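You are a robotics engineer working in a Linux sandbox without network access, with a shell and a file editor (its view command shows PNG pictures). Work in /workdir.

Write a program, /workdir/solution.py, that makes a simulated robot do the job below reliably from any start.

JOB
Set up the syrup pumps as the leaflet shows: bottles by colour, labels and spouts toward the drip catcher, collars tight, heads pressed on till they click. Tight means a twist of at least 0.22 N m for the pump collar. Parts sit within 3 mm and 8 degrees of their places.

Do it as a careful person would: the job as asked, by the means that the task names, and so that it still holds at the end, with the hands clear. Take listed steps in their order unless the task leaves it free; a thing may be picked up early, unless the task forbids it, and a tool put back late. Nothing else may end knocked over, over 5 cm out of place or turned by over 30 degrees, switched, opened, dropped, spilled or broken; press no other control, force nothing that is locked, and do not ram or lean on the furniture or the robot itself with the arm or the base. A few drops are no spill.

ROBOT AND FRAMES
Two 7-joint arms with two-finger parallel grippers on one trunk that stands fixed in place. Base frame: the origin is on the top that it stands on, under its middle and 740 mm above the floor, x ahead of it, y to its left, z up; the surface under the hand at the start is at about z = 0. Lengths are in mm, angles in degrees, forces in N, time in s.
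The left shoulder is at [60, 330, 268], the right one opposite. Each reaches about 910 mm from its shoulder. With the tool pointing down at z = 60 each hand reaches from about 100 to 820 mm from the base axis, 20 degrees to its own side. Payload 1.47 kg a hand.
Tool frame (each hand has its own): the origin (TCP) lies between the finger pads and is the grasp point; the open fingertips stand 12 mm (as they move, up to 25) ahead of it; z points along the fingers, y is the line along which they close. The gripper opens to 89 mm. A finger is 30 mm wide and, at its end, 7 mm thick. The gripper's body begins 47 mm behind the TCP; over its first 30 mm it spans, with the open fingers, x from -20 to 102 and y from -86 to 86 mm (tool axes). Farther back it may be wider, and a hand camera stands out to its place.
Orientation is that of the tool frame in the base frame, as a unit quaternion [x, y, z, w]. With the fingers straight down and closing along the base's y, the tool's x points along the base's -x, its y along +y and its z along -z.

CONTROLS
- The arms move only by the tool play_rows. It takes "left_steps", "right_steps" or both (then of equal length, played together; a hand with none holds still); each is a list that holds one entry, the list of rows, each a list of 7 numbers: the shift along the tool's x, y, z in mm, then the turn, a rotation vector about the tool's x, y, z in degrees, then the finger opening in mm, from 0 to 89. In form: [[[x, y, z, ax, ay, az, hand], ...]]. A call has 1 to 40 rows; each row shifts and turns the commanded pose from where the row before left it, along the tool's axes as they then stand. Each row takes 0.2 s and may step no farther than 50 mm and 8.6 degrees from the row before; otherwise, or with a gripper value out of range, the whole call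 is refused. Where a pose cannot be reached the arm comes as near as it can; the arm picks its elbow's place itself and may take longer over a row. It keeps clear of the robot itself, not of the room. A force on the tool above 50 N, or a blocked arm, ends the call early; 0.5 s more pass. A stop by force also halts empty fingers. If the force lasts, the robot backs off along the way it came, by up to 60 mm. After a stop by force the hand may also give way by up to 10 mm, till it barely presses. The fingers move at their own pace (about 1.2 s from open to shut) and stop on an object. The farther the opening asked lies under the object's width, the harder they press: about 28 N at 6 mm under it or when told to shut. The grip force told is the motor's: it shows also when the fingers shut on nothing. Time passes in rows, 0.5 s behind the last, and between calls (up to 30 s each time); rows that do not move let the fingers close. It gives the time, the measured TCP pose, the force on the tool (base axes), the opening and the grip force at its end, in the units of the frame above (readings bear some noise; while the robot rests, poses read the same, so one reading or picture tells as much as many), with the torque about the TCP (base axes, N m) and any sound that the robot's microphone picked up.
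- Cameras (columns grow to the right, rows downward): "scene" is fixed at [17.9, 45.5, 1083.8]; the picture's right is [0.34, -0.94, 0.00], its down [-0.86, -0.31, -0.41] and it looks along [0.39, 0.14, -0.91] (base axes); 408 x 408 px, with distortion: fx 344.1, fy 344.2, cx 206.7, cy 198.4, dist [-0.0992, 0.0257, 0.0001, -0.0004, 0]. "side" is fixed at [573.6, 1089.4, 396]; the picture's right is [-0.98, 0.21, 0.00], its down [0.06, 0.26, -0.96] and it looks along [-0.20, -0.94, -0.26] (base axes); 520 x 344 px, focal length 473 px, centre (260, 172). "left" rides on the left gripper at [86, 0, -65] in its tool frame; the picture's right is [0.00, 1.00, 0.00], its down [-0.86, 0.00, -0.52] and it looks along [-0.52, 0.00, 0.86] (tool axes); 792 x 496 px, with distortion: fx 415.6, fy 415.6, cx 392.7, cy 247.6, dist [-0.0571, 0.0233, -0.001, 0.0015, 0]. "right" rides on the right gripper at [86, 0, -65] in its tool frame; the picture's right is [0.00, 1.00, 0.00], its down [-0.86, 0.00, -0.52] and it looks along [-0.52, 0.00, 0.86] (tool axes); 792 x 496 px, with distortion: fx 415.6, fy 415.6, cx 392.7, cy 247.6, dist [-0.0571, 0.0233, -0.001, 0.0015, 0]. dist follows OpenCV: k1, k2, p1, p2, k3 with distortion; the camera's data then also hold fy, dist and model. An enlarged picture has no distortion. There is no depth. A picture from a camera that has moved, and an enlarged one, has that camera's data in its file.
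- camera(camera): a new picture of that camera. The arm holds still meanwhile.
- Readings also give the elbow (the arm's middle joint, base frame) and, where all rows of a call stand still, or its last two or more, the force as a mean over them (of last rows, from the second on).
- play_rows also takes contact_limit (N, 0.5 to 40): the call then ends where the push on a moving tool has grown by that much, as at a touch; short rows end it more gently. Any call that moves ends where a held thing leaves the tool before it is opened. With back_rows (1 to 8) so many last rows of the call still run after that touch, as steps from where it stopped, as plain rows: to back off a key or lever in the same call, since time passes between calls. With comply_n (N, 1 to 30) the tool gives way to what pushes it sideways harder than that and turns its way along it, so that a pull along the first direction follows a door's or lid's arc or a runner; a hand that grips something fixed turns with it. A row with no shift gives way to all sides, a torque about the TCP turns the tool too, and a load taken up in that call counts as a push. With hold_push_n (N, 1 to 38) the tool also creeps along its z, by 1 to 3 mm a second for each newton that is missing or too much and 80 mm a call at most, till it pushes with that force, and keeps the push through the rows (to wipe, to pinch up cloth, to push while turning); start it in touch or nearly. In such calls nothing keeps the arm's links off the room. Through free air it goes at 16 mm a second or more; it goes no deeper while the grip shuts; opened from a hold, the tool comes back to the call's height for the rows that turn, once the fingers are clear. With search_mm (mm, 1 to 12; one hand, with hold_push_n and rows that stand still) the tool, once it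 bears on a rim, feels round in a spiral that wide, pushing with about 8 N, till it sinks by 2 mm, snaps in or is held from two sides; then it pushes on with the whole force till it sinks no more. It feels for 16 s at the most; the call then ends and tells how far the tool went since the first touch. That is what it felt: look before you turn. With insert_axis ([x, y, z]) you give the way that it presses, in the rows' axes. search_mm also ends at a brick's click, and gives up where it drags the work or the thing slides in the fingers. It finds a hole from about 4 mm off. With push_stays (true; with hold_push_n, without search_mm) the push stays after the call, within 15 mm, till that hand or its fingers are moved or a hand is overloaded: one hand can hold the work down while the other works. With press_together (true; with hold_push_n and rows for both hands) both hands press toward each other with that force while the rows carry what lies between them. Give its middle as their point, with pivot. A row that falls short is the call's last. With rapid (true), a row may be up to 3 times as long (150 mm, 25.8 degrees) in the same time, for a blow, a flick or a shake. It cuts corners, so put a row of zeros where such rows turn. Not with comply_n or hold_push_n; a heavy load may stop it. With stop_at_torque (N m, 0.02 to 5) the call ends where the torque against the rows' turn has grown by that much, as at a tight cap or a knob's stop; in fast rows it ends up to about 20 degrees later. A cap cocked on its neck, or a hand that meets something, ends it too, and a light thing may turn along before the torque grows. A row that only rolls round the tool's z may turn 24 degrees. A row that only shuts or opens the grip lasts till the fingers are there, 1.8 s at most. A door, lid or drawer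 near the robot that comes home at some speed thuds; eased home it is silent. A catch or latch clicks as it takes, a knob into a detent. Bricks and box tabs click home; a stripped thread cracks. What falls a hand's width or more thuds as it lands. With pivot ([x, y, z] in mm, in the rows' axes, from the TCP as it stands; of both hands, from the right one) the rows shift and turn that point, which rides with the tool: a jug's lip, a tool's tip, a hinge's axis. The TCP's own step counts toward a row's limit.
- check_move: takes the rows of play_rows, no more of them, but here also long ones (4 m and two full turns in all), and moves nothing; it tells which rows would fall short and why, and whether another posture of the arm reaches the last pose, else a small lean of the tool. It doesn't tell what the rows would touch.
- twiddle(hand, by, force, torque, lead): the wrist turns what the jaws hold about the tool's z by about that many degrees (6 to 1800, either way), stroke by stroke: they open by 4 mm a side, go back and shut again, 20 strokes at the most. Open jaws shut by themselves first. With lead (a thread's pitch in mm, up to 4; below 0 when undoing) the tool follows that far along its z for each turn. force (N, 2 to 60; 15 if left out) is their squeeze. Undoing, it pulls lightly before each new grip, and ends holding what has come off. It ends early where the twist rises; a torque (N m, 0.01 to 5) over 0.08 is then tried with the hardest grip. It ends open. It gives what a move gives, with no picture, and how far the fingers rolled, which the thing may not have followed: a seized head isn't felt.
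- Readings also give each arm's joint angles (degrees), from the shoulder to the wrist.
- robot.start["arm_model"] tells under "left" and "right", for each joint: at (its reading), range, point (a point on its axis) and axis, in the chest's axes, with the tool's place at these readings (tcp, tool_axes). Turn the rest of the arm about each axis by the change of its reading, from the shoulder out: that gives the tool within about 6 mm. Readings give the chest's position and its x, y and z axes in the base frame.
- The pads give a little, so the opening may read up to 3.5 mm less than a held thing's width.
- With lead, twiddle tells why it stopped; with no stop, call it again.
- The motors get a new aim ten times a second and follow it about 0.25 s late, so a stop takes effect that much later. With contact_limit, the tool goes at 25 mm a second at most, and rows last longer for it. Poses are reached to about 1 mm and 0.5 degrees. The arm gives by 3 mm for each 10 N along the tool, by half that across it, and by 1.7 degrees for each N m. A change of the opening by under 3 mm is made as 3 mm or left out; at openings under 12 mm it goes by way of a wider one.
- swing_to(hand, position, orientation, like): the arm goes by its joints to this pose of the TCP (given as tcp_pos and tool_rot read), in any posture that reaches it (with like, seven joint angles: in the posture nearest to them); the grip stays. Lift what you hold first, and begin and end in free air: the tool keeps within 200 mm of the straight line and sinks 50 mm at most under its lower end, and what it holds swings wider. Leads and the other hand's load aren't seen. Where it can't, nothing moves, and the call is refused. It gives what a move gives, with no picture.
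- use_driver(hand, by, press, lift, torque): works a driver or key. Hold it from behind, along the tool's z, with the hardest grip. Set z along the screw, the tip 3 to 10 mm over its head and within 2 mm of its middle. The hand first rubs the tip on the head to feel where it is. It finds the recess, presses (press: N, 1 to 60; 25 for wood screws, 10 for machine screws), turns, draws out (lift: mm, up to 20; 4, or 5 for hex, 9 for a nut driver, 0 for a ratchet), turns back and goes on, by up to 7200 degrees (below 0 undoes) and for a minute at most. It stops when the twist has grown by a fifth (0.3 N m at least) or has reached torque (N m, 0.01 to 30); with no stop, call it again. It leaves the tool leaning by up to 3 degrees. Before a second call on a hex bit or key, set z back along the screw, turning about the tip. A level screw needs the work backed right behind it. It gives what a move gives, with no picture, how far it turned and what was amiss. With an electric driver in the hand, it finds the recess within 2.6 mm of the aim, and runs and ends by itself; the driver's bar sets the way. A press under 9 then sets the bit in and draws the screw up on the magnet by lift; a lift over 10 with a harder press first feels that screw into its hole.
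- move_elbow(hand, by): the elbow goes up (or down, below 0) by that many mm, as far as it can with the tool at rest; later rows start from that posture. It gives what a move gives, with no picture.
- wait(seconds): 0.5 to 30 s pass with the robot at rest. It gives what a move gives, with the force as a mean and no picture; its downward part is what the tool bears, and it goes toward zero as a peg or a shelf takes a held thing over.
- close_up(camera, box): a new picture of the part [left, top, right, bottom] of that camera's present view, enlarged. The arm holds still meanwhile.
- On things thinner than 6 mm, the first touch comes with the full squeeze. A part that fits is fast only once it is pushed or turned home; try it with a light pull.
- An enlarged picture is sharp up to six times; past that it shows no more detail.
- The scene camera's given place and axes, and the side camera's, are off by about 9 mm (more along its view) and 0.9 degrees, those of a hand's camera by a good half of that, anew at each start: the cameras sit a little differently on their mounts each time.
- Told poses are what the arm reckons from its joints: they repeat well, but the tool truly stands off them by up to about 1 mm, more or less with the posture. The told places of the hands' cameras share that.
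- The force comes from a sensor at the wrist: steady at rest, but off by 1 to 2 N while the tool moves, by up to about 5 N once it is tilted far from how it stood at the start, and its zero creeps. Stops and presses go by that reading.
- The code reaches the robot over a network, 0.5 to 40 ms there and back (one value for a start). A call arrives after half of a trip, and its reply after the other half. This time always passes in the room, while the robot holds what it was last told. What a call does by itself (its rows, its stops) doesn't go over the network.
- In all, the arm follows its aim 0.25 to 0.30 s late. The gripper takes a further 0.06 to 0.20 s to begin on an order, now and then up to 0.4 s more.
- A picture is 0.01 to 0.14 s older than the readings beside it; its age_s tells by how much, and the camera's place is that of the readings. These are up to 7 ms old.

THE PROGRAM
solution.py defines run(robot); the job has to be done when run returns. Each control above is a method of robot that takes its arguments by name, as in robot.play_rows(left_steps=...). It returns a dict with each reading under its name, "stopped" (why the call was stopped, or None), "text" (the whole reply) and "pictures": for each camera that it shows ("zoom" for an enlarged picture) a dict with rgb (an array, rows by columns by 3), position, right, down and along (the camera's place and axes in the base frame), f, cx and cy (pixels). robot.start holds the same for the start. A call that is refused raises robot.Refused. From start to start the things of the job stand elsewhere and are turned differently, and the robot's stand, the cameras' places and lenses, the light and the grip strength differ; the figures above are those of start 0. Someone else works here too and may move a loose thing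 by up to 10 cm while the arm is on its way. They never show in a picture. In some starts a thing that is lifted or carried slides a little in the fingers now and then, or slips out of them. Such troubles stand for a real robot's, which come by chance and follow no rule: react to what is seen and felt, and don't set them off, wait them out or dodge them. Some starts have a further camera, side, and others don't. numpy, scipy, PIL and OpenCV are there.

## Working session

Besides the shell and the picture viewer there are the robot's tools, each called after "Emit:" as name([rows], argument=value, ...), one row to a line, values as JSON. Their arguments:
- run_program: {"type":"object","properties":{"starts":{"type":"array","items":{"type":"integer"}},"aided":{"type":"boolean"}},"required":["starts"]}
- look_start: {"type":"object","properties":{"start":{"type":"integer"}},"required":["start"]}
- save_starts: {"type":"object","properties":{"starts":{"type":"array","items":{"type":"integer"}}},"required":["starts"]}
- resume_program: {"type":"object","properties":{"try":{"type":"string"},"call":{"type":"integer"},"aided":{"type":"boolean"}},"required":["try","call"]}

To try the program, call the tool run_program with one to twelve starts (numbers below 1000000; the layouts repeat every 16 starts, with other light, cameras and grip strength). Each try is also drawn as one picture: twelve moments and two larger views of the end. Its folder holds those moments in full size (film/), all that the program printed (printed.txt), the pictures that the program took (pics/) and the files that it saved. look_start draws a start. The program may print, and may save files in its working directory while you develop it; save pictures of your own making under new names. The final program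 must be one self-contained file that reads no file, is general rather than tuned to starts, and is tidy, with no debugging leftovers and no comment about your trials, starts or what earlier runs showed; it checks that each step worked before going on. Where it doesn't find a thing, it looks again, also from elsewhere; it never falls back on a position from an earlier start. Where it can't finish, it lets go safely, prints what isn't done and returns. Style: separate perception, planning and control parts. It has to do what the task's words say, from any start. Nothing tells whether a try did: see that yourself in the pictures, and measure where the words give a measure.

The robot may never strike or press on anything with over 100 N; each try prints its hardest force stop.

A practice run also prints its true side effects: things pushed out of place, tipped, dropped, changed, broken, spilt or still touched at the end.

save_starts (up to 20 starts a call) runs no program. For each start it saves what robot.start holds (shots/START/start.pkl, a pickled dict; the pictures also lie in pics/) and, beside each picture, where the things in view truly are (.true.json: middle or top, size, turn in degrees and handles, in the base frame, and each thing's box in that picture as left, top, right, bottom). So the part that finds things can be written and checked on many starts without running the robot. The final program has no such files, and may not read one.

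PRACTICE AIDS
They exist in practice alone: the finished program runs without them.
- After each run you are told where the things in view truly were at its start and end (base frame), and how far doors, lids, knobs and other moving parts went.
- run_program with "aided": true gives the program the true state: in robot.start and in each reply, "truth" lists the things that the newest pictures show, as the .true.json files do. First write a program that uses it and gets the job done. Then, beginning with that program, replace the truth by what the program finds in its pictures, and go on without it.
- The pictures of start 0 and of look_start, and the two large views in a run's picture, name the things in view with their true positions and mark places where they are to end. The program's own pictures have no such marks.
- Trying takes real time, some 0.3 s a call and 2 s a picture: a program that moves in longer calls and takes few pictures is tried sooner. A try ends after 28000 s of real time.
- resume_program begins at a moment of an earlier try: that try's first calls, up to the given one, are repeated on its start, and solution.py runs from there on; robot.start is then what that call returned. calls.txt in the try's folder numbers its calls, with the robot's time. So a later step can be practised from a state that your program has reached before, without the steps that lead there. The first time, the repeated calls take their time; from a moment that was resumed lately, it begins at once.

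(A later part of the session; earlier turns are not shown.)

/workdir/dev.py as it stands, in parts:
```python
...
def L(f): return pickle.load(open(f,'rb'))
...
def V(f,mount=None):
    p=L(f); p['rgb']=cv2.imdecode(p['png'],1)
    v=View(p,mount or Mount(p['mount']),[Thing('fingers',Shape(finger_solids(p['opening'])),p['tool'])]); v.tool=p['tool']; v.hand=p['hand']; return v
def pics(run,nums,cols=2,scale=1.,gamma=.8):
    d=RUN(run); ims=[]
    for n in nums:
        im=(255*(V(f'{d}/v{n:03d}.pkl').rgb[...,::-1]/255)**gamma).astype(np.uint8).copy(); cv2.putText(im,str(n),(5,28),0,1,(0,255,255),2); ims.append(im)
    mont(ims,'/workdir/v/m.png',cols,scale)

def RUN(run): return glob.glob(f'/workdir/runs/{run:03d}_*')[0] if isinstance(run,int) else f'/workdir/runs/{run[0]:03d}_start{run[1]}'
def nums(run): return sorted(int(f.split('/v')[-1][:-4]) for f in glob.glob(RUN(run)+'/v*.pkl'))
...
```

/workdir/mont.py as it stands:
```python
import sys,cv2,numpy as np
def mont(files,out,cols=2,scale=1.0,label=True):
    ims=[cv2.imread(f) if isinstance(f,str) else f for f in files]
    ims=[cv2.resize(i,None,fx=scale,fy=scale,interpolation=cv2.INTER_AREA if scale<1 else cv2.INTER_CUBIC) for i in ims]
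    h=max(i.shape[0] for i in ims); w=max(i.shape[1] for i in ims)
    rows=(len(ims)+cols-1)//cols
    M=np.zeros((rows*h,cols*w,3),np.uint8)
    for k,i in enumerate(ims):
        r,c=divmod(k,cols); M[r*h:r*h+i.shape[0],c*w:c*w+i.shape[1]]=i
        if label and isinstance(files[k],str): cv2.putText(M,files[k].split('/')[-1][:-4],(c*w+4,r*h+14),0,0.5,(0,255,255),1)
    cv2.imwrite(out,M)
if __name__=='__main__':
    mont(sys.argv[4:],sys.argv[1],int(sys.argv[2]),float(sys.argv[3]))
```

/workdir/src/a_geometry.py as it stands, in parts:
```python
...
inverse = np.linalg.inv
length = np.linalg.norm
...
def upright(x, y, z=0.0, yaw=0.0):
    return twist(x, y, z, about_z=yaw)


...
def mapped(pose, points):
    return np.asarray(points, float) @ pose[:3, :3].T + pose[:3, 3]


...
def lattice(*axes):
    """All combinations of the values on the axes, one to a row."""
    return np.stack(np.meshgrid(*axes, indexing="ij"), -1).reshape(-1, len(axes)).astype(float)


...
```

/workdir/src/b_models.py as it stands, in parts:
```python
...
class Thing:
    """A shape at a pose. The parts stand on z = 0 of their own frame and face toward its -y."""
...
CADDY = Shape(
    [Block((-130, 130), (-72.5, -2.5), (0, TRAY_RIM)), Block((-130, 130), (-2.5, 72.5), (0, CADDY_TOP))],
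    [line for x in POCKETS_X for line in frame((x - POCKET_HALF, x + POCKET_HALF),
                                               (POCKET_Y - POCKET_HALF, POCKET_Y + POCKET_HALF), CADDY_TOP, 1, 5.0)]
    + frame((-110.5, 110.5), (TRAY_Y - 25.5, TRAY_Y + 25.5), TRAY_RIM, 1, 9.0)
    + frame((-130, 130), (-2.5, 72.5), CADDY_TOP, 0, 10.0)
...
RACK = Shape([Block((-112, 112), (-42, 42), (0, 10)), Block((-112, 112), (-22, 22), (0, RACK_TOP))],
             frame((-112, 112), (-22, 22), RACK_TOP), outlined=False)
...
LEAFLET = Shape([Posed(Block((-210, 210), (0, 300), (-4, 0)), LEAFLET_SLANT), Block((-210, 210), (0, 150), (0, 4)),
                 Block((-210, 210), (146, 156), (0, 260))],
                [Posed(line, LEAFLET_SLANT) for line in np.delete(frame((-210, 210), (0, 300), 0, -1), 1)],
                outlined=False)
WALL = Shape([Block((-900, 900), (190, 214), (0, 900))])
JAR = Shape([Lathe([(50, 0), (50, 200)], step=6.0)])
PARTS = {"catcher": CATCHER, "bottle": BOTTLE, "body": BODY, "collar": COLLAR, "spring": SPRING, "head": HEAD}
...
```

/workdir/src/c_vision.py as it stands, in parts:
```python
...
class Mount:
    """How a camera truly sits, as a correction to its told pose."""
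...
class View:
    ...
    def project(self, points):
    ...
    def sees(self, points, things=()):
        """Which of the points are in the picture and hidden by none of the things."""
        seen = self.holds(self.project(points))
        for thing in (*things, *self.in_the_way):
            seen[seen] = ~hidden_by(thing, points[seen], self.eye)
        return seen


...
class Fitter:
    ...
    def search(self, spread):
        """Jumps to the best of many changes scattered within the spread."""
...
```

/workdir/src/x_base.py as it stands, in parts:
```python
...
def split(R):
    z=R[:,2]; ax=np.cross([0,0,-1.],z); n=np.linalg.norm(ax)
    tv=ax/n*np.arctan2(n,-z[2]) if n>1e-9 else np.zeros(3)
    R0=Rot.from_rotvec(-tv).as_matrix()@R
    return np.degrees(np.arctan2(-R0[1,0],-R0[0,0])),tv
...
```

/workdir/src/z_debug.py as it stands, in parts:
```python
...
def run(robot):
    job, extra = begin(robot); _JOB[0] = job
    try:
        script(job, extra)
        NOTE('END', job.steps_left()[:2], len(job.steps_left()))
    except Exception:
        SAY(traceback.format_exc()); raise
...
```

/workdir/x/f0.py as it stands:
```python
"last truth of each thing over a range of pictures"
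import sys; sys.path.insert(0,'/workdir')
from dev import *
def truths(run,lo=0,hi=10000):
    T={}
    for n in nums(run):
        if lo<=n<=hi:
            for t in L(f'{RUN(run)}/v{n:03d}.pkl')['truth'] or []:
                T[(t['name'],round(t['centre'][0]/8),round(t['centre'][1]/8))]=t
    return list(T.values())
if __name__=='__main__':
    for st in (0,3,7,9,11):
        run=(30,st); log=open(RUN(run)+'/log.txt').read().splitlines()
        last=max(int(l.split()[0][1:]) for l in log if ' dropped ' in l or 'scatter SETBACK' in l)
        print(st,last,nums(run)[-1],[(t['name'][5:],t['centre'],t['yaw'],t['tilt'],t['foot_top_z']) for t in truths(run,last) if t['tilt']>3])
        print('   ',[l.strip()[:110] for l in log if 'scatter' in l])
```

```bash
cd /workdir; for s in 0 3 7 9 11; do grep stock runs/030_start$s/log.txt | tail -1 | sed 's/  */ /g; s/\. / /g; s/\.\]/]/g' | cut -c1-900; done; for s in 21 30; do echo == $s; grep -E "SETBACK| plan |stock|not possible|no route" runs/030_start$s/log.txt | sed 's/  */ /g; s/\. / /g; s/\.\]/]/g' | awk '/SETBACK/{f=1} f' | cut -c1-330 | uniq -f1 | head -42; done
```

```text
 v332 stock (<body [643 391 17] 22> <body [703 415 17] 22> <body [582 367 17] 22> <bottlered [449 523 -0] 21> <bottlegreen [547 491 -0] -11> <bottleorange [415 391 24] 2 tilt 90 ax 50> <catcher [ 350 -139 -0] 71> <head [ 201 -267 -0] 177> <head [275 140 0] 164> <head [338 390 27] -88 tilt 180 ax 2> <collar [119 165 20] -180 tilt 180 ax 110> <collar [499 200 0] 0> <collar [261 514 0] 0> <spring [201 125 -0] -0> <spring [ 34 -416 10] -46 tilt 90 ax 134> <spring [164 47 0] 0>) (<leaflet [585 106 0] -127> <wall [585 106 0] -127> <rack [644 392 -0] 22>)
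 v300 stock (<body [323 423 3] -176 tilt 85 ax -176> <body [671 350 17] 43> <body [719 394 17] 43> <bottleorange [509 388 -0] 43> <bottlered [317 336 -0] -8> <bottlegreen [715 600 -0] -35> <catcher [ 326 -113 0] 45> <head [ 168 -175 0] 21> <head [423 14 0] -98> <collar [101 134 -0] 0> <collar [196 128 0] 0> <collar [117 56 -0] 0> <spring [420 435 -0] -0> <spring [265 -6 0] 0> <spring [302 250 0] -0>) (<leaflet [529 21 0] -134> <wall [529 21 0] -134> <jar [1060 359 0] -0> <rack [672 351 -0] 43>)
 v349 stock (<body [242 439 3] -58 tilt 85 ax -58> <body [751 352 17] 41> <body [702 310 17] 41> <bottlered [564 413 -0] 43> <bottleorange [461 422 -0] 51> <bottlegreen [497 124 0] 58> <catcher [359 -92 0] 53> <head [ 253 -223 0] 38> <head [323 -14 0] -140> <head [252 36 12] 126 tilt 79 ax -6> <collar [238 63 20] -180 tilt 180 ax 179> <collar [107 148 0] 0> <collar [110 63 0] 0> <spring [595 211 0] 0> <spring [-172 25 0] 0> <spring [379 522 0] 0>) (<leaflet [583 34 0] -133> <wall [583 34 0] -133> <jar [1059 357 -0] 0> <rack [700 308 -0] 41>)
 v307 stock (<body [242 454 3] 56 tilt 85 ax 56> <body [645 319 17] 17> <body [707 338 17] 17> <bottlered [507 401 -0] -10> <bottlegreen [465 580 -0] -7> <bottleorange [416 271 24] -130 tilt 90 ax -95> <catcher [ 384 -268 0] 168> <head [ 194 -147 -0] -148> <head [116 109 27] -125 tilt 180 ax 94> <collar [ 116 -177 20] -180 tilt 180 ax -62> <collar [383 -0 20] -180 tilt 180 ax -137> <collar [195 -5 18] -23 tilt 90 ax 156> <spring [67 42 0] -0> <spring [445 173 0] -0> <spring [111 -74 0] -0>) (<leaflet [601 85 0] -136> <wall [601 85 0] -136> <jar [1012 321 0] 0> <rack [647 320 -0] 17>)
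 v326 stock (<body [242 423 3] 26 tilt 85 ax 26> <body [702 375 17] 41> <body [751 418 17] 41> <bottleorange [571 416 -0] 25> <bottlered [669 533 -0] 52> <bottlegreen [718 590 -0] -38> <catcher [ 331 -199 0] 85> <head [ 26 -132 -0] 69> <head [277 28 27] -172 tilt 180 ax 124> <collar [599 189 0] 0> <collar [101 63 20] -180 tilt 180 ax -23> <collar [393 424 20] -180 tilt 180 ax -32> <spring [525 138 0] 0> <spring [530 83 0] 0> <spring [185 103 -0] -0>) (<leaflet [592 54 0] -134> <wall [592 54 0] -134> <jar [1058 358 0] -0> <rack [703 377 0] 41>)
== 21
 v349 SETBACK the left arm was stopped (stopped in row 7 (left hand): the held thing left the tool)
 v383 no route [ 141.61 -132.86 350 ]
 v398 stock (<head [241 -58 0] -174> <head [ 116 -144 0] -79> <head [368 -2 -0] 80> <spring [ -27 -333 10] 178 tilt 90 ax -2>) (<leaflet [607 91 0] -137> <wall [607 91 0] -137> <jar [1059 356 0] 0> <rack [675 317 -0] 53>)
 v398 no route [-124.11 -319.74 185.05]
 v398 no route [-144.63 -264.96 219.71]
 v403 stock (<head [241 -58 0] -174> <head [ 116 -144 0] -79> <head [368 -2 -0] 80> <spring [345 191 35] -48 tilt 90 ax 132>) (<leaflet [607 91 0] -137> <wall [607 91 0] -137> <jar [1059 356 0] 0> <rack [675 317 -0] 53>)
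 v404 plan <spring [345 191 35] -48 tilt 90 ax 132> left t180 l90 [-18 0 18] pick s0 r336 rel s90 r326 [352 125 145] 2 32.82
 v408 SETBACK the spring is not where it was
 v442 no route [ 141.61 -132.86 350 ]
 v461 stock (<head [ 116 -144 0] -79> <head [242 -58 0] -174> <head [368 -2 0] 80> <spring [ -28 -333 10] -1 tilt 90 ax -1>) (<leaflet [607 91 0] -137> <wall [607 91 0] -137> <jar [1059 356 0] 0> <rack [675 317 -0] 53>)
 v461 no route [-124.72 -320.18 185.05]
 v461 no route [-145.2 -265.39 219.71]
 v466 stock (<head [ 116 -144 0] -79> <head [242 -58 0] -174> <head [368 -2 0] 80>) (<leaflet [607 91 0] -137> <wall [607 91 0] -137> <jar [1059 356 0] 0> <rack [675 317 -0] 53>)
 v466 SETBACK no spring is to be seen within reach
 v504 no route [ 141.61 -132.86 350 ]
 v523 stock (<head [242 -58 0] -174> <head [ 116 -144 0] -79> <head [368 -2 0] 80> <spring [ -25 -334 10] -173 tilt 90 ax 7>) (<leaflet [607 91 0] -137> <wall [607 91 0] -137> <jar [1059 356 0] 0> <rack [675 317 -0] 53>)
 v523 no route [-122.24 -318.12 185.05]
 v523 no route [-142.9 -263.4 219.71]
 v528 stock (<head [242 -58 0] -174> <head [ 116 -144 0] -79> <head [368 -2 0] 80> <spring [ -56 -339 10] -59 tilt 90 ax 121>) (<leaflet [607 91 0] -137> <wall [607 91 0] -137> <jar [1059 356 0] 0> <rack [675 317 -0] 53>)
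 v528 not possible <spring [ -56 -339 10] -59 tilt 90 ax 121> left t0 l30 [-17 -0 27] pick s60 r238 rel s30 r181 [352 125 145] 31.11 False
 v528 not possible <spring [ -56 -339 10] -59 tilt 90 ax 121> left t0 l30 [-17 -0 27] pick s60 r238 rel s30 r170 [352 125 145] 31.33 False
 v528 not possible <spring [ -56 -339 10] -59 tilt 90 ax 121> left t0 l30 [-17 -0 27] pick s60 r238 rel s30 r160 [352 125 145] 31.54 False
 v528 not possible <spring [ -56 -339 10] -59 tilt 90 ax 121> left t0 l30 [-17 -0 27] pick s60 r238 rel s30 r214 [352 125 145] 31.57 False
 v528 not possible <spring [ -56 -339 10] -59 tilt 90 ax 121> left t0 l30 [-17 -0 27] pick s60 r238 rel s30 r264 [352 125 145] 31.60 False
 v528 not possible <spring [ -56 -339 10] -59 tilt 90 ax 121> left t0 l30 [-17 -0 27] pick s60 r238 rel s30 r149 [352 125 145] 31.76 False
 v528 not possible <spring [ -56 -339 10] -59 tilt 90 ax 121> left t0 l30 [-17 -0 27] pick s60 r238 rel s30 r137 [352 125 145] 31.99 False
 v528 not possible <spring [ -56 -339 10] -59 tilt 90 ax 121> left t0 l30 [-17 -0 27] pick s60 r238 rel s30 r125 [352 125 145] 32.23 False
 v528 not possible <spring [ -56 -339 10] -59 tilt 90 ax 121> left t0 l30 [-17 -0 27] pick s60 r238 rel s30 r113 [352 125 145] 32.48 False
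 v528 not possible <spring [ -56 -339 10] -59 tilt 90 ax 121> left t0 l30 [-17 -0 27] pick s60 r238 rel s30 r100 [352 125 145] 32.74 False
 v528 not possible <spring [ -56 -339 10] -59 tilt 90 ax 121> left t0 l30 [-17 -0 27] pick s60 r238 rel s30 r85 [352 125 145] 33.04 False
 v528 not possible <spring [ -56 -339 10] -59 tilt 90 ax 121> left t0 l30 [-17 -0 27] pick s60 r238 rel s30 r225 [352 125 145] 34.71 False
 v528 not possible <spring [ -56 -339 10] -59 tilt 90 ax 121> left t0 l30 [-17 -0 27] pick s60 r238 rel s30 r250 [352 125 145] 34.74 False
 v528 not possible <spring [ -56 -339 10] -59 tilt 90 ax 121> left t0 l30 [-17 -0 27] pick s60 r238 rel s30 r68 [352 125 145] 36.56 False
 v528 not possible <spring [ -56 -339 10] -59 tilt 90 ax 121> left t0 l30 [-17 -0 27] pick s60 r238 rel s30 r203 [352 125 145] 37.60 False
 v528 not possible <spring [ -56 -339 10] -59 tilt 90 ax 121> left t0 l30 [-17 -0 27] pick s60 r238 rel s30 r279 [352 125 145] 38.18 False
 v528 not possible <spring [ -56 -339 10] -59 tilt 90 ax 121> left t0 l30 [-17 -0 27] pick s60 r238 rel s30 r316 [352 125 145] 38.22 False
 v528 not possible <spring [ -56 -339 10] -59 tilt 90 ax 121> left t0 l30 [-17 -0 27] pick s60 r238 rel s30 r192 [352 125 145] 38.94 False
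 v528 not possible <spring [ -56 -339 10] -59 tilt 90 ax 121> left t0 l30 [-17 -0 27] pick s60 r238 rel s30 r49 [352 125 145] 39.91 False
 v528 not possible <spring [ -56 -339 10] -59 tilt 90 ax 121> left t0 l30 [-17 -0 27] pick s60 r238 rel s30 r338 [352 125 145] 40.48 False
 v528 not possible <spring [ -56 -339 10] -59 tilt 90 ax 121> left t0 l30 [-17 -0 27] pick s60 r238 rel s30 r27 [352 125 145] 42.40 False
 v528 not possible <spring [ -56 -339 10] -59 tilt 90 ax 121> left t0 l30 [-17 -0 27] pick s60 r238 rel s30 r237 [352 125 145] 42.87 False
 v528 not possible <spring [ -56 -339 10] -59 tilt 90 ax 121> left t0 l30 [-17 -0 27] pick s60 r238 rel s30 r296 [352 125 145] 43.07 False
== 30
 v88 SETBACK the fingers did not close on the catcher
 v122 no route [ 141.61 -132.86 350 ]
 v137 stock (<body [639 312 17] 52> <body [599 261 17] 52> <body [679 363 17] 52> <bottleorange [417 438 0] -20> <bottlered [569 452 -0] 55> <bottlegreen [491 543 -0] 57> <catcher [ 257 -253 0] 43> <head [ 127 -194 0] 148> <head [277 38 0] 21> <head [242 -69 0] 60> <collar [189 85 0] 0> <collar [ 44 -117 0] 0> <collar [ 66 168 0
 v138 plan <catcher [ 257 -253 0] 43> left t180 l0 [ 0 -0 32] 1 5.21
 v149 SETBACK the left arm was stopped (stopped in row 20 (left hand): the held thing left the tool)
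 v183 no route [ 141.61 -132.86 350 ]
 v198 stock (<body [639 312 17] 52> <body [599 261 17] 52> <body [679 363 17] 52> <bottlered [569 452 0] -35> <bottleorange [417 438 0] 69> <bottlegreen [492 543 -0] 57> <catcher [417 17 0] 9> <head [ 127 -194 0] 148> <head [242 -69 0] 60> <head [277 38 0] 21> <collar [189 85 0] 0> <collar [ 66 169 0] 0> <collar [ 44 -117 -0] 0>
 v204 stock (<body [639 312 17] 52> <body [599 261 17] 52> <body [679 363 17] 52> <bottlered [569 452 0] -35> <bottleorange [417 438 0] 69> <bottlegreen [492 543 -0] 57> <catcher [417 18 0] 9> <head [ 127 -194 0] 148> <head [242 -69 0] 60> <head [277 38 0] 22> <collar [189 85 0] 0> <collar [ 66 169 0] 0> <collar [ 44 -117 -0] 0>
 v205 plan <catcher [417 18 0] 9> left t0 l0 [-0 0 32] 1 5.29
 v215 SETBACK the left arm was stopped (stopped in row 6 (left hand): the held thing left the tool)
 v249 no route [ 141.61 -132.86 350 ]
 v264 stock (<body [639 312 17] 52> <body [679 363 17] 52> <body [599 261 17] 52> <bottleorange [417 438 -0] -20> <bottlered [569 452 -0] 55> <bottlegreen [491 543 0] 57> <catcher [419 11 0] 12> <head [ 126 -194 0] 148> <head [242 -69 0] 60> <head [276 38 0] 21> <collar [189 85 0] 0> <collar [ 44 -117 0] 0> <collar [ 66 169 0] 0
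 v270 stock (<body [639 312 17] 52> <body [679 363 17] 52> <body [599 261 17] 52> <bottleorange [417 438 -0] -20> <bottlered [569 452 -0] 55> <bottlegreen [491 543 0] 57> <catcher [419 11 0] 12> <head [ 126 -194 0] 148> <head [242 -69 0] 60> <head [276 38 0] 22> <collar [189 85 0] 0> <collar [ 44 -117 0] 0> <collar [ 66 169 0] 0
 v271 plan <catcher [419 11 0] 12> left t180 l0 [ 0 -0 32] 1 3.38
 v294 plan <bottlegreen [491 543 0] -123> left t0 l0 [-0 0 90] 1 2.50
 v314 plan <bottlered [569 452 -0] -125> left t0 l0 [-0 0 90] 0 2.81
 v334 plan <bottleorange [417 438 -0] 70> left t0 l0 [-0 0 96] 2 15.39
 v341 SETBACK the left arm was stopped (stopped in row 4 (left hand): the held thing left the tool)
 v375 no route [ 141.61 -132.86 350 ]
 v394 stock (<body [599 261 17] 52> <body [639 312 17] 52> <body [679 363 17] 52> <bottleorange [417 441 -0] -20> <head [ 127 -194 0] 148> <head [242 -69 0] 60> <head [277 38 0] 21> <collar [189 85 0] 0> <collar [ 66 169 0] 0> <collar [ 44 -117 -0] 0> <spring [ 191 -111 -0] 0> <spring [174 -56 0] 0> <spring [179 204 0] -0>) (<le
 v398 plan <bottleorange [417 441 -0] 70> left t90 l0 [-0 -0 90] 2 21.30
 v424 plan <body [599 261 17] 52> left t120 l0 [ 0 -0 155] 1 2.14
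 v441 plan <body [639 312 17] 52> left t120 l0 [ 0 -0 155] 0 2.22
 v459 plan <body [679 363 17] 52> left t135 l0 [ 0 -0 155] 2 5.48
 v477 plan <collar [189 85 0] 0> left t135 l0 [ 0 -0 27] 1 1.86
 v502 plan <collar [ 44 -117 -0] 0> left t135 l0 [ 0 -0 27] 0 2.07
 v528 plan <collar [ 66 169 0] 0> left t120 l12 [ 2 -3 27] 2 8.93
 v553 plan <spring [174 -56 0] 0> left t135 l0 [ 0 -0 29] 1 1.83
 v570 plan <spring [ 191 -111 -0] 0> left t75 l0 [-0 -0 29] 0 1.84
 v587 plan <spring [179 204 0] -0> left t105 l12 [ 1 -4 29] 2 9.07
 v604 plan <head [242 -69 0] 60> left t60 l0 [-0 -0 29] 1 2.58
 v639 plan <head [277 38 0] 21> left t120 l0 [ 0 -0 29] 0 3.70
 v672 plan <head [ 127 -194 0] 148> left t90 l12 [-0 -4 29] 2 17.03
```

```bash
cd /workdir; for f in runs/02[5-9]*/log.txt runs/030*/log.txt; do awk -v f=$f '/ plan /{p=$0} /^ #/{if($0~/left the tool/){print f; print substr(p,1,70); print substr(prev2,1,100); print substr(prev,1,100); print substr($0,1,130)} prev2=prev; prev=$0}' $f; done | sed 's/  */ /g; s/ F\[.*//' | paste - - - - - | cut -c1-300
```

```text
runs/026_start16/log.txt	 v169 plan <catcher [ 349. -141. 0.] 71> left t0 l0 [-0. 0. 32.] 	 #175 231s l 1r at [ 345.1 -149.9 32.5]	 #176 233s l 6r at [ 345.5 -150.1 92.3]	 #179 235s l 19r at [356.3 -63.1 109.6]
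runs/026_start16/log.txt	 v399 plan <bottleorange [326. 447. -0.] -58> left t180 l0 [ 0. -0. 	 #405 588s l 1r at [326.4 444.4 96.6]	 #406 590s l 5r at [326.2 443.9 141. ]	 #409 592s l 14r at [372.9 280.3 263.6]
runs/029_start25/log.txt	 v122 plan <bottlered [507. 402. -0.] -10> left t0 l0 [-0. 0. 90.] 	 #129 213s l 1r at [506.9 401.7 88.9]	 #130 214s l 4r at [507.4 401.9 129.1]	 #133 217s l 22r at [358.4 283.8 153.4]
runs/029_start25/log.txt	 v418 plan <head [ 194. -145. 0.] -148> left t-120 l0 [ 0. 0. 29.	 #423 1022s l 14r {'contact_limit': 6} at [ 194.6 -144.4 29.9]	 #424 1024s l 1r at [ 194.5 -144.4 29.9]	 #425 1025s l 4r at [ 194.2 -144.9 70.7]
runs/030_start21/log.txt	 v339 plan <spring [265. 320. 0.] -0> left t180 l12 [ 4. -0. 29.] 2	 #345 876s l 1r at [268.8 320. 29.1]	 #346 878s l 4r at [278. 319.7 68.2]	 #349 880s l 16r at [318.9 266.6 155.6]
runs/030_start22/log.txt	 v92 plan <catcher [ 347. -102. 0.] 57> left t0 l0 [-0. 0. 32.] 1	 #97 149s l 14r {'contact_limit': 6} at [ 346.6 -103. 32.5]	 #98 150s l 1r at [ 346.4 -103. 32.4]	 #99 152s l 4r at [ 347.3 -102.8 72.8]
runs/030_start22/log.txt	 v334 plan <collar [303. 47. 0.] 0> left t135 l0 [ 0. -0. 27.] 1 1	 #340 649s l 1r at [303.8 46.7 27.9]	 #341 650s l 4r at [303.7 46.8 67.9]	 #344 652s l 15r at [362.6 123.8 68. ]
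runs/030_start3/log.txt	 v84 plan <body [624. 305. 17.] 43> left t135 l0 [ 0. -0. 155.] No	 #90 151s l 1r at [623.7 305.5 171.8]	 #91 153s l 10r at [623.7 305.8 300.2]	 #94 159s l 23r at [281.3 419.8 198.8]
runs/030_start30/log.txt	 v138 plan <catcher [ 257. -253. 0.] 43> left t180 l0 [ 0. -0. 32.	 #145 238s l 1r at [ 256. -253.8 32.1]	 #146 239s l 4r at [ 256.2 -253.9 72.7]	 #149 244s l 31r at [439.4 48. 134.3]
runs/030_start30/log.txt	 v205 plan <catcher [417. 18. 0.] 9> left t0 l0 [-0. 0. 32.] 1 5.	 #211 368s l 1r at [417.8 17.3 32.4]	 #212 370s l 4r at [417.5 17.4 72.4]	 #215 371s l 21r at [430.5 62.8 87.3]
runs/030_start30/log.txt	 v334 plan <bottleorange [417. 438. -0.] 70> left t0 l0 [-0. 0. 96.	 #339 595s l 14r {'contact_limit': 6} at [416.1 438.5 95.8]	 #340 596s l 1r at [416.8 438.9 96.7]	 #341 598s l 4r at [416.8 438.7 136.5]
```

```bash
cd /workdir; cat src/c_vision.py src/d_chart.py | grep -v '^\s*$'
```

```text
# =============================================================================
# Perception: pictures, and fitting a model's edges to them
# =============================================================================
def camera_pose(picture):
    axes = np.c_[picture["right"], picture["down"], picture["along"]]
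    pose = np.eye(4)
    pose[:3, :3], pose[:3, 3] = Rotation.from_matrix(axes).as_matrix(), picture["position"]
    return pose
@dataclass(eq=False)
class Mount:
    """How a camera truly sits, as a correction to its told pose."""
    error: np.ndarray = field(default_factory=lambda: np.zeros(6))
    @property
    def known(self):
        return self.error.any()
class View:
    """A picture with its camera, and the things known to stand in its way."""
    def __init__(self, picture, mount, in_the_way=()):
        self.rgb, self.told, self.mount = picture["rgb"], camera_pose(picture), mount
        self.in_the_way = list(in_the_way)
        self.focal = np.array([picture["f"], picture.get("fy", picture["f"])])
        self.centre = np.array([picture["cx"], picture["cy"]])
        self.dist = np.array(picture.get("dist", np.zeros(5)), float)
        self.size = np.array(self.rgb.shape[1::-1])
    @property
    def pose(self):
        return self.told @ twist(*self.mount.error)
    @property
    def eye(self):
        return self.pose[:3, 3]
    @property
    def matrix(self):
        return np.array([[self.focal[0], 0, self.centre[0]], [0, self.focal[1], self.centre[1]], [0, 0, 1]])
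    @cached_property
    def tones(self):
        """The picture on a scale on which its grain is about the same in dark and light."""
        return 16 * np.sqrt(self.rgb.astype(np.float32) + 6)
    @cached_property
    def straightened(self):
        """The tones without the lens's distortion, and a mask of the pixels that nothing known covers."""
        free = np.ones(self.rgb.shape[:2], np.uint8)
        for thing in self.in_the_way:
            for solid in thing.shape.solids:
                points = mapped(thing.pose, solid.surface(6.0))
                points = points[mapped(inverse(self.pose), points)[:, 2] > 20]
                if len(points):
                    cv2.fillConvexPoly(free, cv2.convexHull(self.project(points).astype(np.int32)), 0)
        free = cv2.erode(free, np.ones((25, 25), np.uint8))
        return [cv2.undistort(image, self.matrix, self.dist) for image in (self.tones, free)]
    def project(self, points):
        local = mapped(inverse(self.pose), points)
        x, y = np.moveaxis(np.clip(local[..., :2] / np.maximum(local[..., 2:], 1e-3), -3, 3), -1, 0)
        k1, k2, p1, p2, k3 = self.dist
        square = x * x + y * y
        gain = 1 + square * (k1 + square * (k2 + square * k3))
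        bent = [x * gain + 2 * p1 * x * y + p2 * (square + 2 * x * x),
                y * gain + 2 * p2 * x * y + p1 * (square + 2 * y * y)]
        return np.stack(bent, -1) * self.focal + self.centre
    def rays(self, pixels):
        flat = cv2.undistortPoints(np.asarray(pixels, float).reshape(-1, 1, 2), self.matrix, self.dist)[:, 0]
        return np.c_[flat, np.ones(len(flat))] @ self.pose[:3, :3].T
    def on_level(self, pixels, z):
        rays = self.rays(pixels)
        return self.eye + rays * (z - self.eye[2]) / np.minimum(rays[:, 2:], -1e-3)
    def holds(self, pixels, margin=3):
        return ((pixels > margin) & (pixels < self.size - 1 - margin)).all(-1)
    def sees(self, points, things=()):
        """Which of the points are in the picture and hidden by none of the things."""
        seen = self.holds(self.project(points))
        for thing in (*things, *self.in_the_way):
            seen[seen] = ~hidden_by(thing, points[seen], self.eye)
        return seen
def hidden_by(thing, points, eye):
    """Follows the lines of sight from the points to the eye; tells which run into the thing."""
    to_local = inverse(thing.pose)
    points, eye = mapped(to_local, points), mapped(to_local, eye)
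    ways, ends = unit(eye - points), length(eye - points, axis=1)
    nearest = np.sum((thing.shape.middle - points) * ways, axis=1)
    miss = length(points + ways * nearest[:, None] - thing.shape.middle, axis=1)
    gone, ends = np.maximum(nearest - thing.shape.radius, 0.0), np.minimum(ends, nearest + thing.shape.radius)
    hidden = np.zeros(len(points), bool)
    going = np.flatnonzero((miss < thing.shape.radius + 2) & (gone < ends))
    while len(going):
        gap = thing.shape.distance(points[going] + ways[going] * gone[going, None])
        hidden[going] = gap < -0.3
        gone[going] += np.maximum(gap, 1.5)
        going = going[~hidden[going] & (gone[going] < ends[going])]
    return hidden
def read_pixels(image, pixels):
    """The image's values at pixel places of any array shape."""
    flat = pixels.reshape(-1, 2).astype(np.float32)
    padded = np.zeros((-(-len(flat) // 1024) * 1024 + 1024, 2), np.float32)
    padded[:len(flat)] = flat
    values = cv2.remap(image, padded.reshape(-1, 1024, 2), None, cv2.INTER_LINEAR, borderMode=cv2.BORDER_REPLICATE)
    return values.reshape(-1, *image.shape[2:])[:len(flat)].reshape(*pixels.shape[:-1], *image.shape[2:])
class Outline:
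    """The visible edge samples of a thing in one view, and what the picture shows across them."""
    def __init__(self, view, thing, others=()):
        edges = thing.shape.edges(mapped(inverse(thing.pose), view.eye))
        edges = edges[view.sees(mapped(thing.pose, edges[:, :3]), [thing, *others])]
        self.view, self.local, self.signs = view, edges[:, :3], edges[:, 6]
        points, outward = mapped(thing.pose, self.local), edges[:, 3:6] @ thing.pose[:3, :3].T
        self.pixels = view.project(points)
        along = unit(view.project(points + 0.1 * unit(np.cross(outward, view.eye - points))) - self.pixels)
        across = (view.project(points + 0.1 * outward) - self.pixels) * 10
        self.normals = unit(across - along * np.sum(across * along, 1, keepdims=True))
        self.scale = view.focal[0] / length(view.eye - thing.middle)
    def __len__(self):
        return len(self.local)
    def offsets(self, pose):
        """How far the samples move across their edges, in pixels, if the thing is at this pose."""
        return np.sum((self.view.project(mapped(pose, self.local)) - self.pixels) * self.normals, axis=1)
    def profiles(self, reach):
        """Offsets out to the reach, and how clear an edge (0 to 1) each sample has at each."""
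        step = max(0.5, reach / 80)
        blur = max(1.0, step, min(0.2 * self.scale, 1.6)) / step
        count, spare = int(np.ceil(reach / step)), int(5 * blur)
        offsets = np.arange(-count - spare, count + spare + 1) * step
        along = self.normals[:, ::-1] * [1, -1] * np.clip(0.35 * self.scale, 0.7, 2.0)
        pixels = (self.pixels[:, None, None] + offsets[:, None, None] * self.normals[:, None, None]
                  + np.arange(-2, 3)[:, None] * along[:, None, None])
        tones = read_pixels(self.view.tones, pixels).mean(2)
        slope = ndimage.gaussian_filter1d(tones, blur, axis=1, order=1) * blur * 2.5
        contrast = np.sqrt(np.mean(slope ** 2, axis=2))
        contrast *= slope.sum(2) * self.signs[:, None] >= 0
        contrast = np.maximum(contrast - 0.7 * ndimage.gaussian_filter1d(contrast, 4 * blur, axis=1), 0)
        clear = contrast / (contrast + 6) * self.view.holds(pixels[:, :, 2], 1)
        return offsets[spare:-spare], clear[:, spare:-spare]
    def nearest_edges(self, reach):
        """For each sample, the offset of the clearest edge within the reach, and how clear it is."""
        offsets, clear = self.profiles(reach + 1)
        peaks = (clear[:, 1:-1] >= clear[:, :-2]) & (clear[:, 1:-1] > clear[:, 2:])
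        liking = peaks * clear[:, 1:-1] * (1 - 0.35 * (offsets[1:-1] / (reach + 1)) ** 2)
        rows, best = np.arange(len(self)), liking.argmax(1) + 1
        before, here, after = (clear[rows, best + side] / (1 - clear[rows, best + side]) for side in (-1, 0, 1))
        part = 0.5 * (before - after) / np.minimum(before - 2 * here + after, -1e-6)
        found = liking.max(1) > 0
        return np.where(found, offsets[best] + part * (offsets[1] - offsets[0]), 0), clear[rows, best] * found
@dataclass
class Match:
    """Where a thing was found, the share of its edge samples that show there, and their number."""
    pose: np.ndarray
    share: float
    count: int
    def good(self, share=0.55, count=20):
        return self.share >= share and self.count >= count
SCATTER = 2 * qmc.Sobol(6, seed=0).random(8192) - 1
CLEAR_EDGE = 0.3
class Fitter:
    """Moves a thing in the axes of a frame till its edges lie on those in the views."""
    def __init__(self, thing, views, others=(), axes=None):
        self.thing, self.views, self.others = thing, views, [other for other in others if other is not thing]
        self.axes = thing.pose if axes is None else axes
        self.held = inverse(self.axes) @ thing.pose
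        self.change = np.zeros(6)
    def pose(self, change):
        return self.axes @ twist(*change) @ self.held
    def outlines(self):
        moved = self.thing.at(self.pose(self.change))
        return [outline for view in self.views if len(outline := Outline(view, moved, self.others))]
    def slopes(self, outline):
        return np.stack([outline.offsets(self.pose(self.change + 0.1 * axis)) * 10 for axis in np.eye(6)], 1)
    def search(self, spread):
        """Jumps to the best of many changes scattered within the spread."""
        free = np.count_nonzero(spread)
        count = {1: 128, 2: 1024, 3: 4096}.get(free, 8192)
        changes = np.zeros((count, 6))
        changes[1:, spread > 0] = SCATTER[1:count, :free] * spread[spread > 0]
        scores = -0.01 * np.sum((changes / np.maximum(spread, 1e-6)) ** 2, axis=1)
        for outline in self.outlines():
            moves = (self.slopes(outline) @ changes.T).astype(np.float32)
            offsets, clear = outline.profiles(np.abs(moves).max() + 1)
            step = offsets[1] - offsets[0]
            gap = 1.7 * moves.std() / count ** (1 / free) / step
            clear = ndimage.maximum_filter1d(clear, 2 * int(0.7 * gap) + 1, axis=1)
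            clear = ndimage.gaussian_filter1d(clear, max(0.5 * gap, 0.5), axis=1)
            scores += np.take_along_axis(clear, np.rint((moves - offsets[0]) / step).astype(int), 1).sum(0)
        self.change = self.change + changes[scores.argmax()]
    def settle(self, slack, reach):
        """One robust least-squares step toward the nearest edges; slack is how far each axis may be off."""
        slopes, misses, weights = [np.zeros((0, 6))], [np.zeros(0)], [np.zeros(0)]
        for outline in self.outlines():
            within = max(1.5, reach * outline.scale)
            offsets, clear = outline.nearest_edges(within)
            slopes.append(self.slopes(outline) / within)
            misses.append(offsets / within)
            weights.append(clear * (clear > CLEAR_EDGE / 2))
        slopes, misses, weights = np.vstack(slopes), np.concatenate(misses), np.concatenate(weights)
        stiffness, step = 1 / np.maximum(slack, 1e-4) ** 2, np.zeros(6)
        for _ in range(8):
            trust = weights / (1 + ((misses - slopes @ step) / 0.35) ** 2)
            step = np.linalg.solve(slopes.T * trust @ slopes + np.diag(stiffness),
                                   slopes.T * trust @ misses - stiffness * self.change)
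        self.change = self.change + step
    def match(self):
        shown = [np.zeros(0, bool)]
        for outline in self.outlines():
            within = max(1.2, 0.5 * outline.scale)
            offsets, clear = outline.nearest_edges(within)
            shown.append((clear > CLEAR_EDGE) & (np.abs(offsets) < within))
        shown = np.concatenate(shown)
        return Match(self.pose(self.change), float(shown.sum() / max(len(shown), 1)), len(shown))
def fit(thing, views, spread, slack=(0,) * 6, others=(), axes=None):
    """Finds the thing within the spread (three shifts, three turns) of its pose; it may also give by the slack."""
    spread, matches = np.array(spread, float), []
    for shares in ((), (1.0, 0.3) if spread[:3].max() < 8 else (1.0, 0.35, 0.12)):
        fitter = Fitter(thing, views, others, axes)
        for share in shares:
            fitter.search(spread * share)
        for reach in (1.0, 0.6, 0.4):
            fitter.settle(np.maximum(spread, slack), reach)
        matches.append(fitter.match())
    return max(matches, key=lambda match: match.share)
def calibrate(mount, views, caddy, spread, others=(), close_view=None):
    """Finds the mount's error from several views of the caddy; returns the caddy's match.
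    A view of the open fingers, posed in the tool's frame, pins down the camera's place.
    """
    seen_at = [fit(caddy, [view], (spread, spread, spread, 0, 0, spread / 6), (0, 0, 0, 1.5, 1.5, 0), others)
               for view in views]
    pairs = [(view, found.pose) for view, found in zip(views, seen_at) if found.good(0.45, 60)]
    if len(pairs) < 3:
        return Match(caddy.pose, 0.0, 0)
    guess = np.r_[mount.error, caddy.pose[:2, 3], 0.0, yaw_of(caddy.pose)]
    expected = np.array([6, 6, 8, 1, 1, 1, 1e4, 1e4, 1 if close_view else 0.01, 1e4])
    for reach, close_reach in ((1.5, 0), (2.5, 10), (2.0, 4), (1.5, 2)):
        outlines = [Outline(view, caddy.at(pose), others) for view, pose in pairs]
        edges = [outline.nearest_edges(reach) for outline in outlines]
        if close_view and close_reach:
            fingers = Outline(close_view, Thing("fingers", OPEN_FINGERS, np.eye(4)))
            finger_edges = fingers.nearest_edges(close_reach)
        def misses(values):
            mount.error = values[:6]
            pose = upright(*values[6:])
            found = [(outline.offsets(pose) - offsets) * clear for outline, (offsets, clear) in zip(outlines, edges)]
            if close_view and close_reach:
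                found += [(fingers.offsets(np.eye(4)) - finger_edges[0]) * finger_edges[1]] * 12
            return np.concatenate([*found, values / expected])
        guess = least_squares(misses, guess, loss="soft_l1", f_scale=0.3).x
        mount.error = guess[:6]
        pairs = [(view, upright(*guess[6:])) for view, _ in pairs]
    return Fitter(caddy.at(upright(*guess[6:])), [view for view, _ in pairs], others).match()
# =============================================================================
# Perception: searching the table
# =============================================================================
TABLE_LOW, TABLE_HIGH = np.array([-180.0, -500.0]), np.array([1130.0, 820.0])
class Chart:
    """The table seen from above: a level grid on which pictures are laid. Columns run along x, rows along y."""
    def __init__(self, views, step, low=TABLE_LOW, high=TABLE_HIGH):
        self.views, self.step, self.low = views, step, np.asarray(low, float)
        self.size = tuple(int(count) for count in (np.asarray(high) - low) / step)
    def places(self, cells):
        """The level places of cells given as (column, row)."""
        return self.low + np.asarray(cells, float) * self.step
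    def layers(self, z):
        """Each view laid on the level z, and the cells that it shows."""
        to_world = np.array([[self.step, 0, self.low[0]], [0, self.step, self.low[1]], [0, 0, z], [0, 0, 1]])
        for view in self.views:
            tones, free = view.straightened
            warp = view.matrix @ inverse(view.pose)[:3] @ to_world
            blur = 0.4 * self.step * view.focal[0] / (view.eye[2] - z)
            laid = [cv2.warpPerspective(image, warp, self.size, flags=cv2.INTER_LINEAR | cv2.WARP_INVERSE_MAP)
                    for image in (cv2.GaussianBlur(tones, None, blur), free)]
            yield laid[0], cv2.erode(laid[1], np.ones((5, 5), np.uint8))
    def mean(self, z, measure):
        """The mean over the views of a measure of each layer; it counts less where few views show the cell."""
        total, count = 0.0, 0.3
        for tones, shown in self.layers(z):
            total, count = total + measure(tones) * shown, count + shown.astype(np.float32)
        return total / count
    def search(self, outline, z, yaws, most):
        """The poses, best first, at which edges on the level z run like those of the outline."""
        field = self.mean(z, edge_directions)
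        best, turns = np.full(field.shape, -1.0, np.float32), np.zeros(field.shape)
        half = int(length(outline[:, :2], axis=1).max() / self.step) + 4
        for yaw in yaws:
            points, normals = (outline[:, first:first + 3] @ twist(about_z=yaw)[:3, :3].T for first in (0, 3))
            kernel = np.zeros((2 * half + 1,) * 2, complex)
            columns, rows = np.rint(points[:, :2] / self.step + half).astype(int).T
            np.add.at(kernel, (rows, columns), (normals[:, 0] + 1j * normals[:, 1]) ** 2 / len(points))
            score = sum(cv2.filter2D(part(field).astype(np.float32), -1, ndimage.gaussian_filter(part(kernel), 0.6))
                        for part in (np.real, np.imag))
            turns[score > best] = yaw
            best = np.maximum(best, score)
        rows, columns = np.nonzero((best == ndimage.maximum_filter(best, int(30 / self.step))) & (best > 0.12))
        order = np.argsort(-best[rows, columns])[:most]
        return [upright(*self.places((column, row)), 0, turns[row, column])
                for row, column in zip(rows[order], columns[order])]
def edge_directions(tones):
    """Complex numbers with twice the angle of each edge's normal; their size is near 1 on a clear edge."""
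    slopes = cv2.Scharr(tones, -1, 1, 0, scale=1 / 16) + 1j * cv2.Scharr(tones, -1, 0, 1, scale=1 / 16)
    return np.mean(slopes ** 2, axis=2) / (np.mean(np.abs(slopes) ** 2, axis=2) + 9.0 ** 2)
def top_outline(shape, z):
    """The edge samples that lie about on the level z, as seen from above."""
    edges = shape.edges(UP * 5000)
    edges = edges[np.abs(edges[:, 2] - z) < 4]
    edges[:, 3:6] = unit(edges[:, 3:6] * [1, 1, 0])
    return edges
```

```bash
cd /workdir; cat > x/f1.py <<'E'
"crops of places: f1.py run,start,lo,x,y,z[,half] ..."
import sys; sys.path.insert(0,'/workdir')
from dev import *
def crops(run,lo,p,half=35,k=2,hi=1e9,size=300):
    out=[]
    for n in nums(run):
        if not lo<=n<=hi: continue
        v=V(f'{RUN(run)}/v{n:03d}.pkl'); px=v.project(np.array([p],float))[0]; s=v.focal[0]/length(v.eye-p)
        if v.sees(np.array([p],float)+lattice((-half/2,half/2),(-half/2,half/2),[0])).all() and mapped(inverse(v.pose),np.array(p,float))[2]>0: out.append((s,n,v,px))
    out.sort(key=lambda o:-o[0]); ims=[]
    for s,n,v,px in out[:k]:
        z=size/(2*half*s); M=np.array([[z,0,size/2-z*px[0]],[0,z,size/2-z*px[1]]])
        im=cv2.warpAffine((255*(v.rgb[...,::-1]/255)**.7).astype(np.uint8),M,(size,size),flags=cv2.INTER_CUBIC); cv2.putText(im,f'{run[1]}/{n} s{s:.1f}',(3,16),0,.5,(0,255,255),1); ims.append(im)
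    return ims
if __name__=='__main__':
    ims=[]
    for a in sys.argv[1:]:
        a=list(map(int,a.split(','))); ims+=crops((a[0],a[1]),a[2],a[3:6],*a[6:])
    mont(ims,'/workdir/v/m.png',6,1.)
E
python3 x/f1.py 30,7,220,239,64,10,28 30,7,220,111,64,10,28 30,9,189,186,0,19,28 30,7,220,379,523,11,22 30,0,200,162,50,11,22 30,0,200,202,125,12,22 30,0,200,357,394,14,45 30,7,220,268,55,10,45 30,9,189,305,9,16,45
```

```text
(no output)
```

View /workdir/v/m.png

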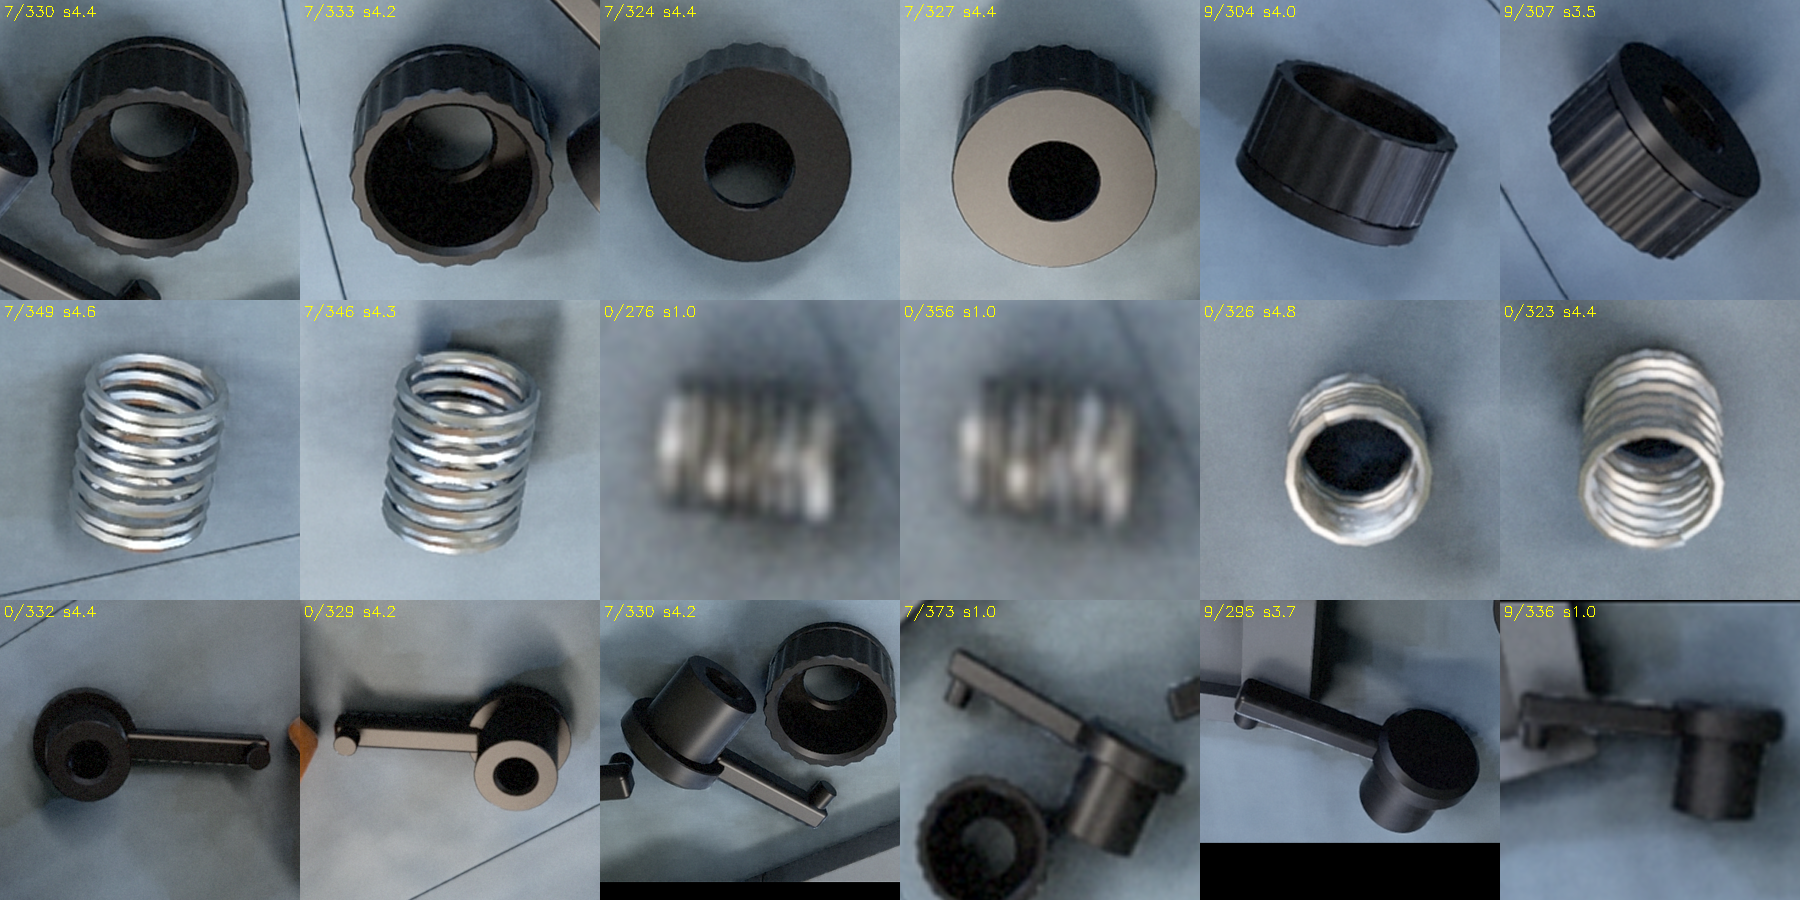

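```bash
cd /workdir; cat > x/ds.py <<'E'
"dataset of later surveys: case(run,start,lo,hi) -> first views, fan views, close views, truth"
import sys; sys.path.insert(0,'/workdir'); sys.path.insert(0,'/workdir/x')
import dev
from dev import *
from f0 import truths
import re
CASES={'0':(30,0,200,371),'3':(30,3,188,343),'7':(30,7,220,388),'9':(30,9,189,351),'11':(30,11,200,363),'21':(30,21,349,403),'22':(30,22,344,411),
       '25':(29,25,428,480),'16':(26,16,409,470),'30':(30,30,149,204)}
def stock_of(line):
    return [Thing(n,dict(PARTS,leaflet=LEAFLET,wall=WALL,jar=JAR,rack=RACK)[n],upright(*map(float,p.split()),float(y)),c) for n,c,p,y in re.findall(r'<(catcher|bottle|body|collar|spring|head|leaflet|wall|jar|rack)(\w*) \[([^\]]*)\] (-?\d+)',line)]
def case(k):
    r,st,lo,hi=CASES[k]; run=(r,st); d=RUN(run); ns=nums(run); log=open(d+'/log.txt').read().splitlines()
    m=Mount(L(f'{d}/v{[n for n in ns if n>lo][0]:03d}.pkl')['mount'])
    st0=[l for l in log if ' stock ' in l][0]; n0=int(st0.split()[0][1:])
    first=[V(f'{d}/v{n:03d}.pkl',m) for n in ns if n<=n0]
    later=[]
    for n in ns:
        if lo<n<=hi: v=V(f'{d}/v{n:03d}.pkl',m); v.n=n; later.append(v)
    whole=[v for v in later if v.dist.any()]; close=[v for v in later if not v.dist.any()]
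    l=[l for l in log if 'calibrated' in l][0]; a=re.search(r'\[\[([^\]]*)\] yaw (\S+)',l); caddy=Thing('caddy',CADDY,upright(*map(float,a[1].split()[:2]),0,float(a[2])))
    return dict(first=first,whole=whole,close=close,T=truths(run,lo+1,hi),stock=stock_of(st0),caddy=caddy,log=log)
if __name__=='__main__':
    for k in CASES:
        c=case(k); print(k,len(c['first']),len(c['whole']),len(c['close']),len(c['stock']),[(t['name'][5:],t['centre'],t['tilt']) for t in c['T'] if t['tilt']>3])
E
python3 x/ds.py; grep -E "calibrated|caddy|no route|cannot" runs/030_start1/log.txt | cut -c1-220
```

```text
0 16 42 13 19 [('spring', [375.0, 53.0, 11.0], 90), ('spring', [162.0, 50.0, 11.0], 90), (' bottle', [456.0, 442.0, 25.0], 90), ('head', [357.0, 394.0, 14.0], 180)]
3 16 42 6 20 [('body', [242.0, 417.0, 11.0], 85), ('head', [233.0, 106.0, 19.0], 79)]
7 16 42 10 20 [('spring', [379.0, 523.0, 11.0], 90), ('body', [285.0, 370.0, 11.0], 85), ('spring', [570.0, 328.0, 11.0], 90), ('collar', [239.0, 64.0, 10.0], 180), ('head', [268.0, 55.0, 10.0], 79)]
9 16 42 8 20 [(' bottle', [411.0, 208.0, 25.0], 90), ('body', [287.0, 522.0, 11.0], 85), ('collar', [186.0, 0.0, 19.0], 90), ('head', [305.0, 9.0, 16.0], 79), ('head', [132.0, 99.0, 14.0], 180)]
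11 16 41 11 20 [('spring', [181.0, 103.0, 11.0], 90), ('body', [315.0, 458.0, 11.0], 85), ('head', [280.0, 8.0, 14.0], 180), ('head', [378.0, 170.0, 16.0], 79)]
21 16 16 1 20 [('spring', [239.0, 231.0, 11.0], 90)]
22 16 16 6 20 []
25 16 18 0 20 []
16 16 20 0 19 [(' bottle', [480.0, 390.0, 25.0], 90)]
30 16 16 2 20 []
  v39 no route [ 141.61 -132.86  350.  ]
  v42 no route [ 141.61 -132.86  350.  ]
  v58 caddy [[424.5   92.51  -0.  ] yaw -140.37 tilt 0.0 share 0.92 n 1638] [ 0.51  3.72 -4.14  0.12  0.17 -0.28]
  v76 calibrated [ 0.5   4.58 -4.46  0.13  0.3  -0.19] [[424.87  92.14  -0.64] yaw -140.35 tilt 0.0 share 0.65 n 1758] 6
    raise Setback("the caddy does not show clearly")
<run_path>.Setback: the caddy does not show clearly
```

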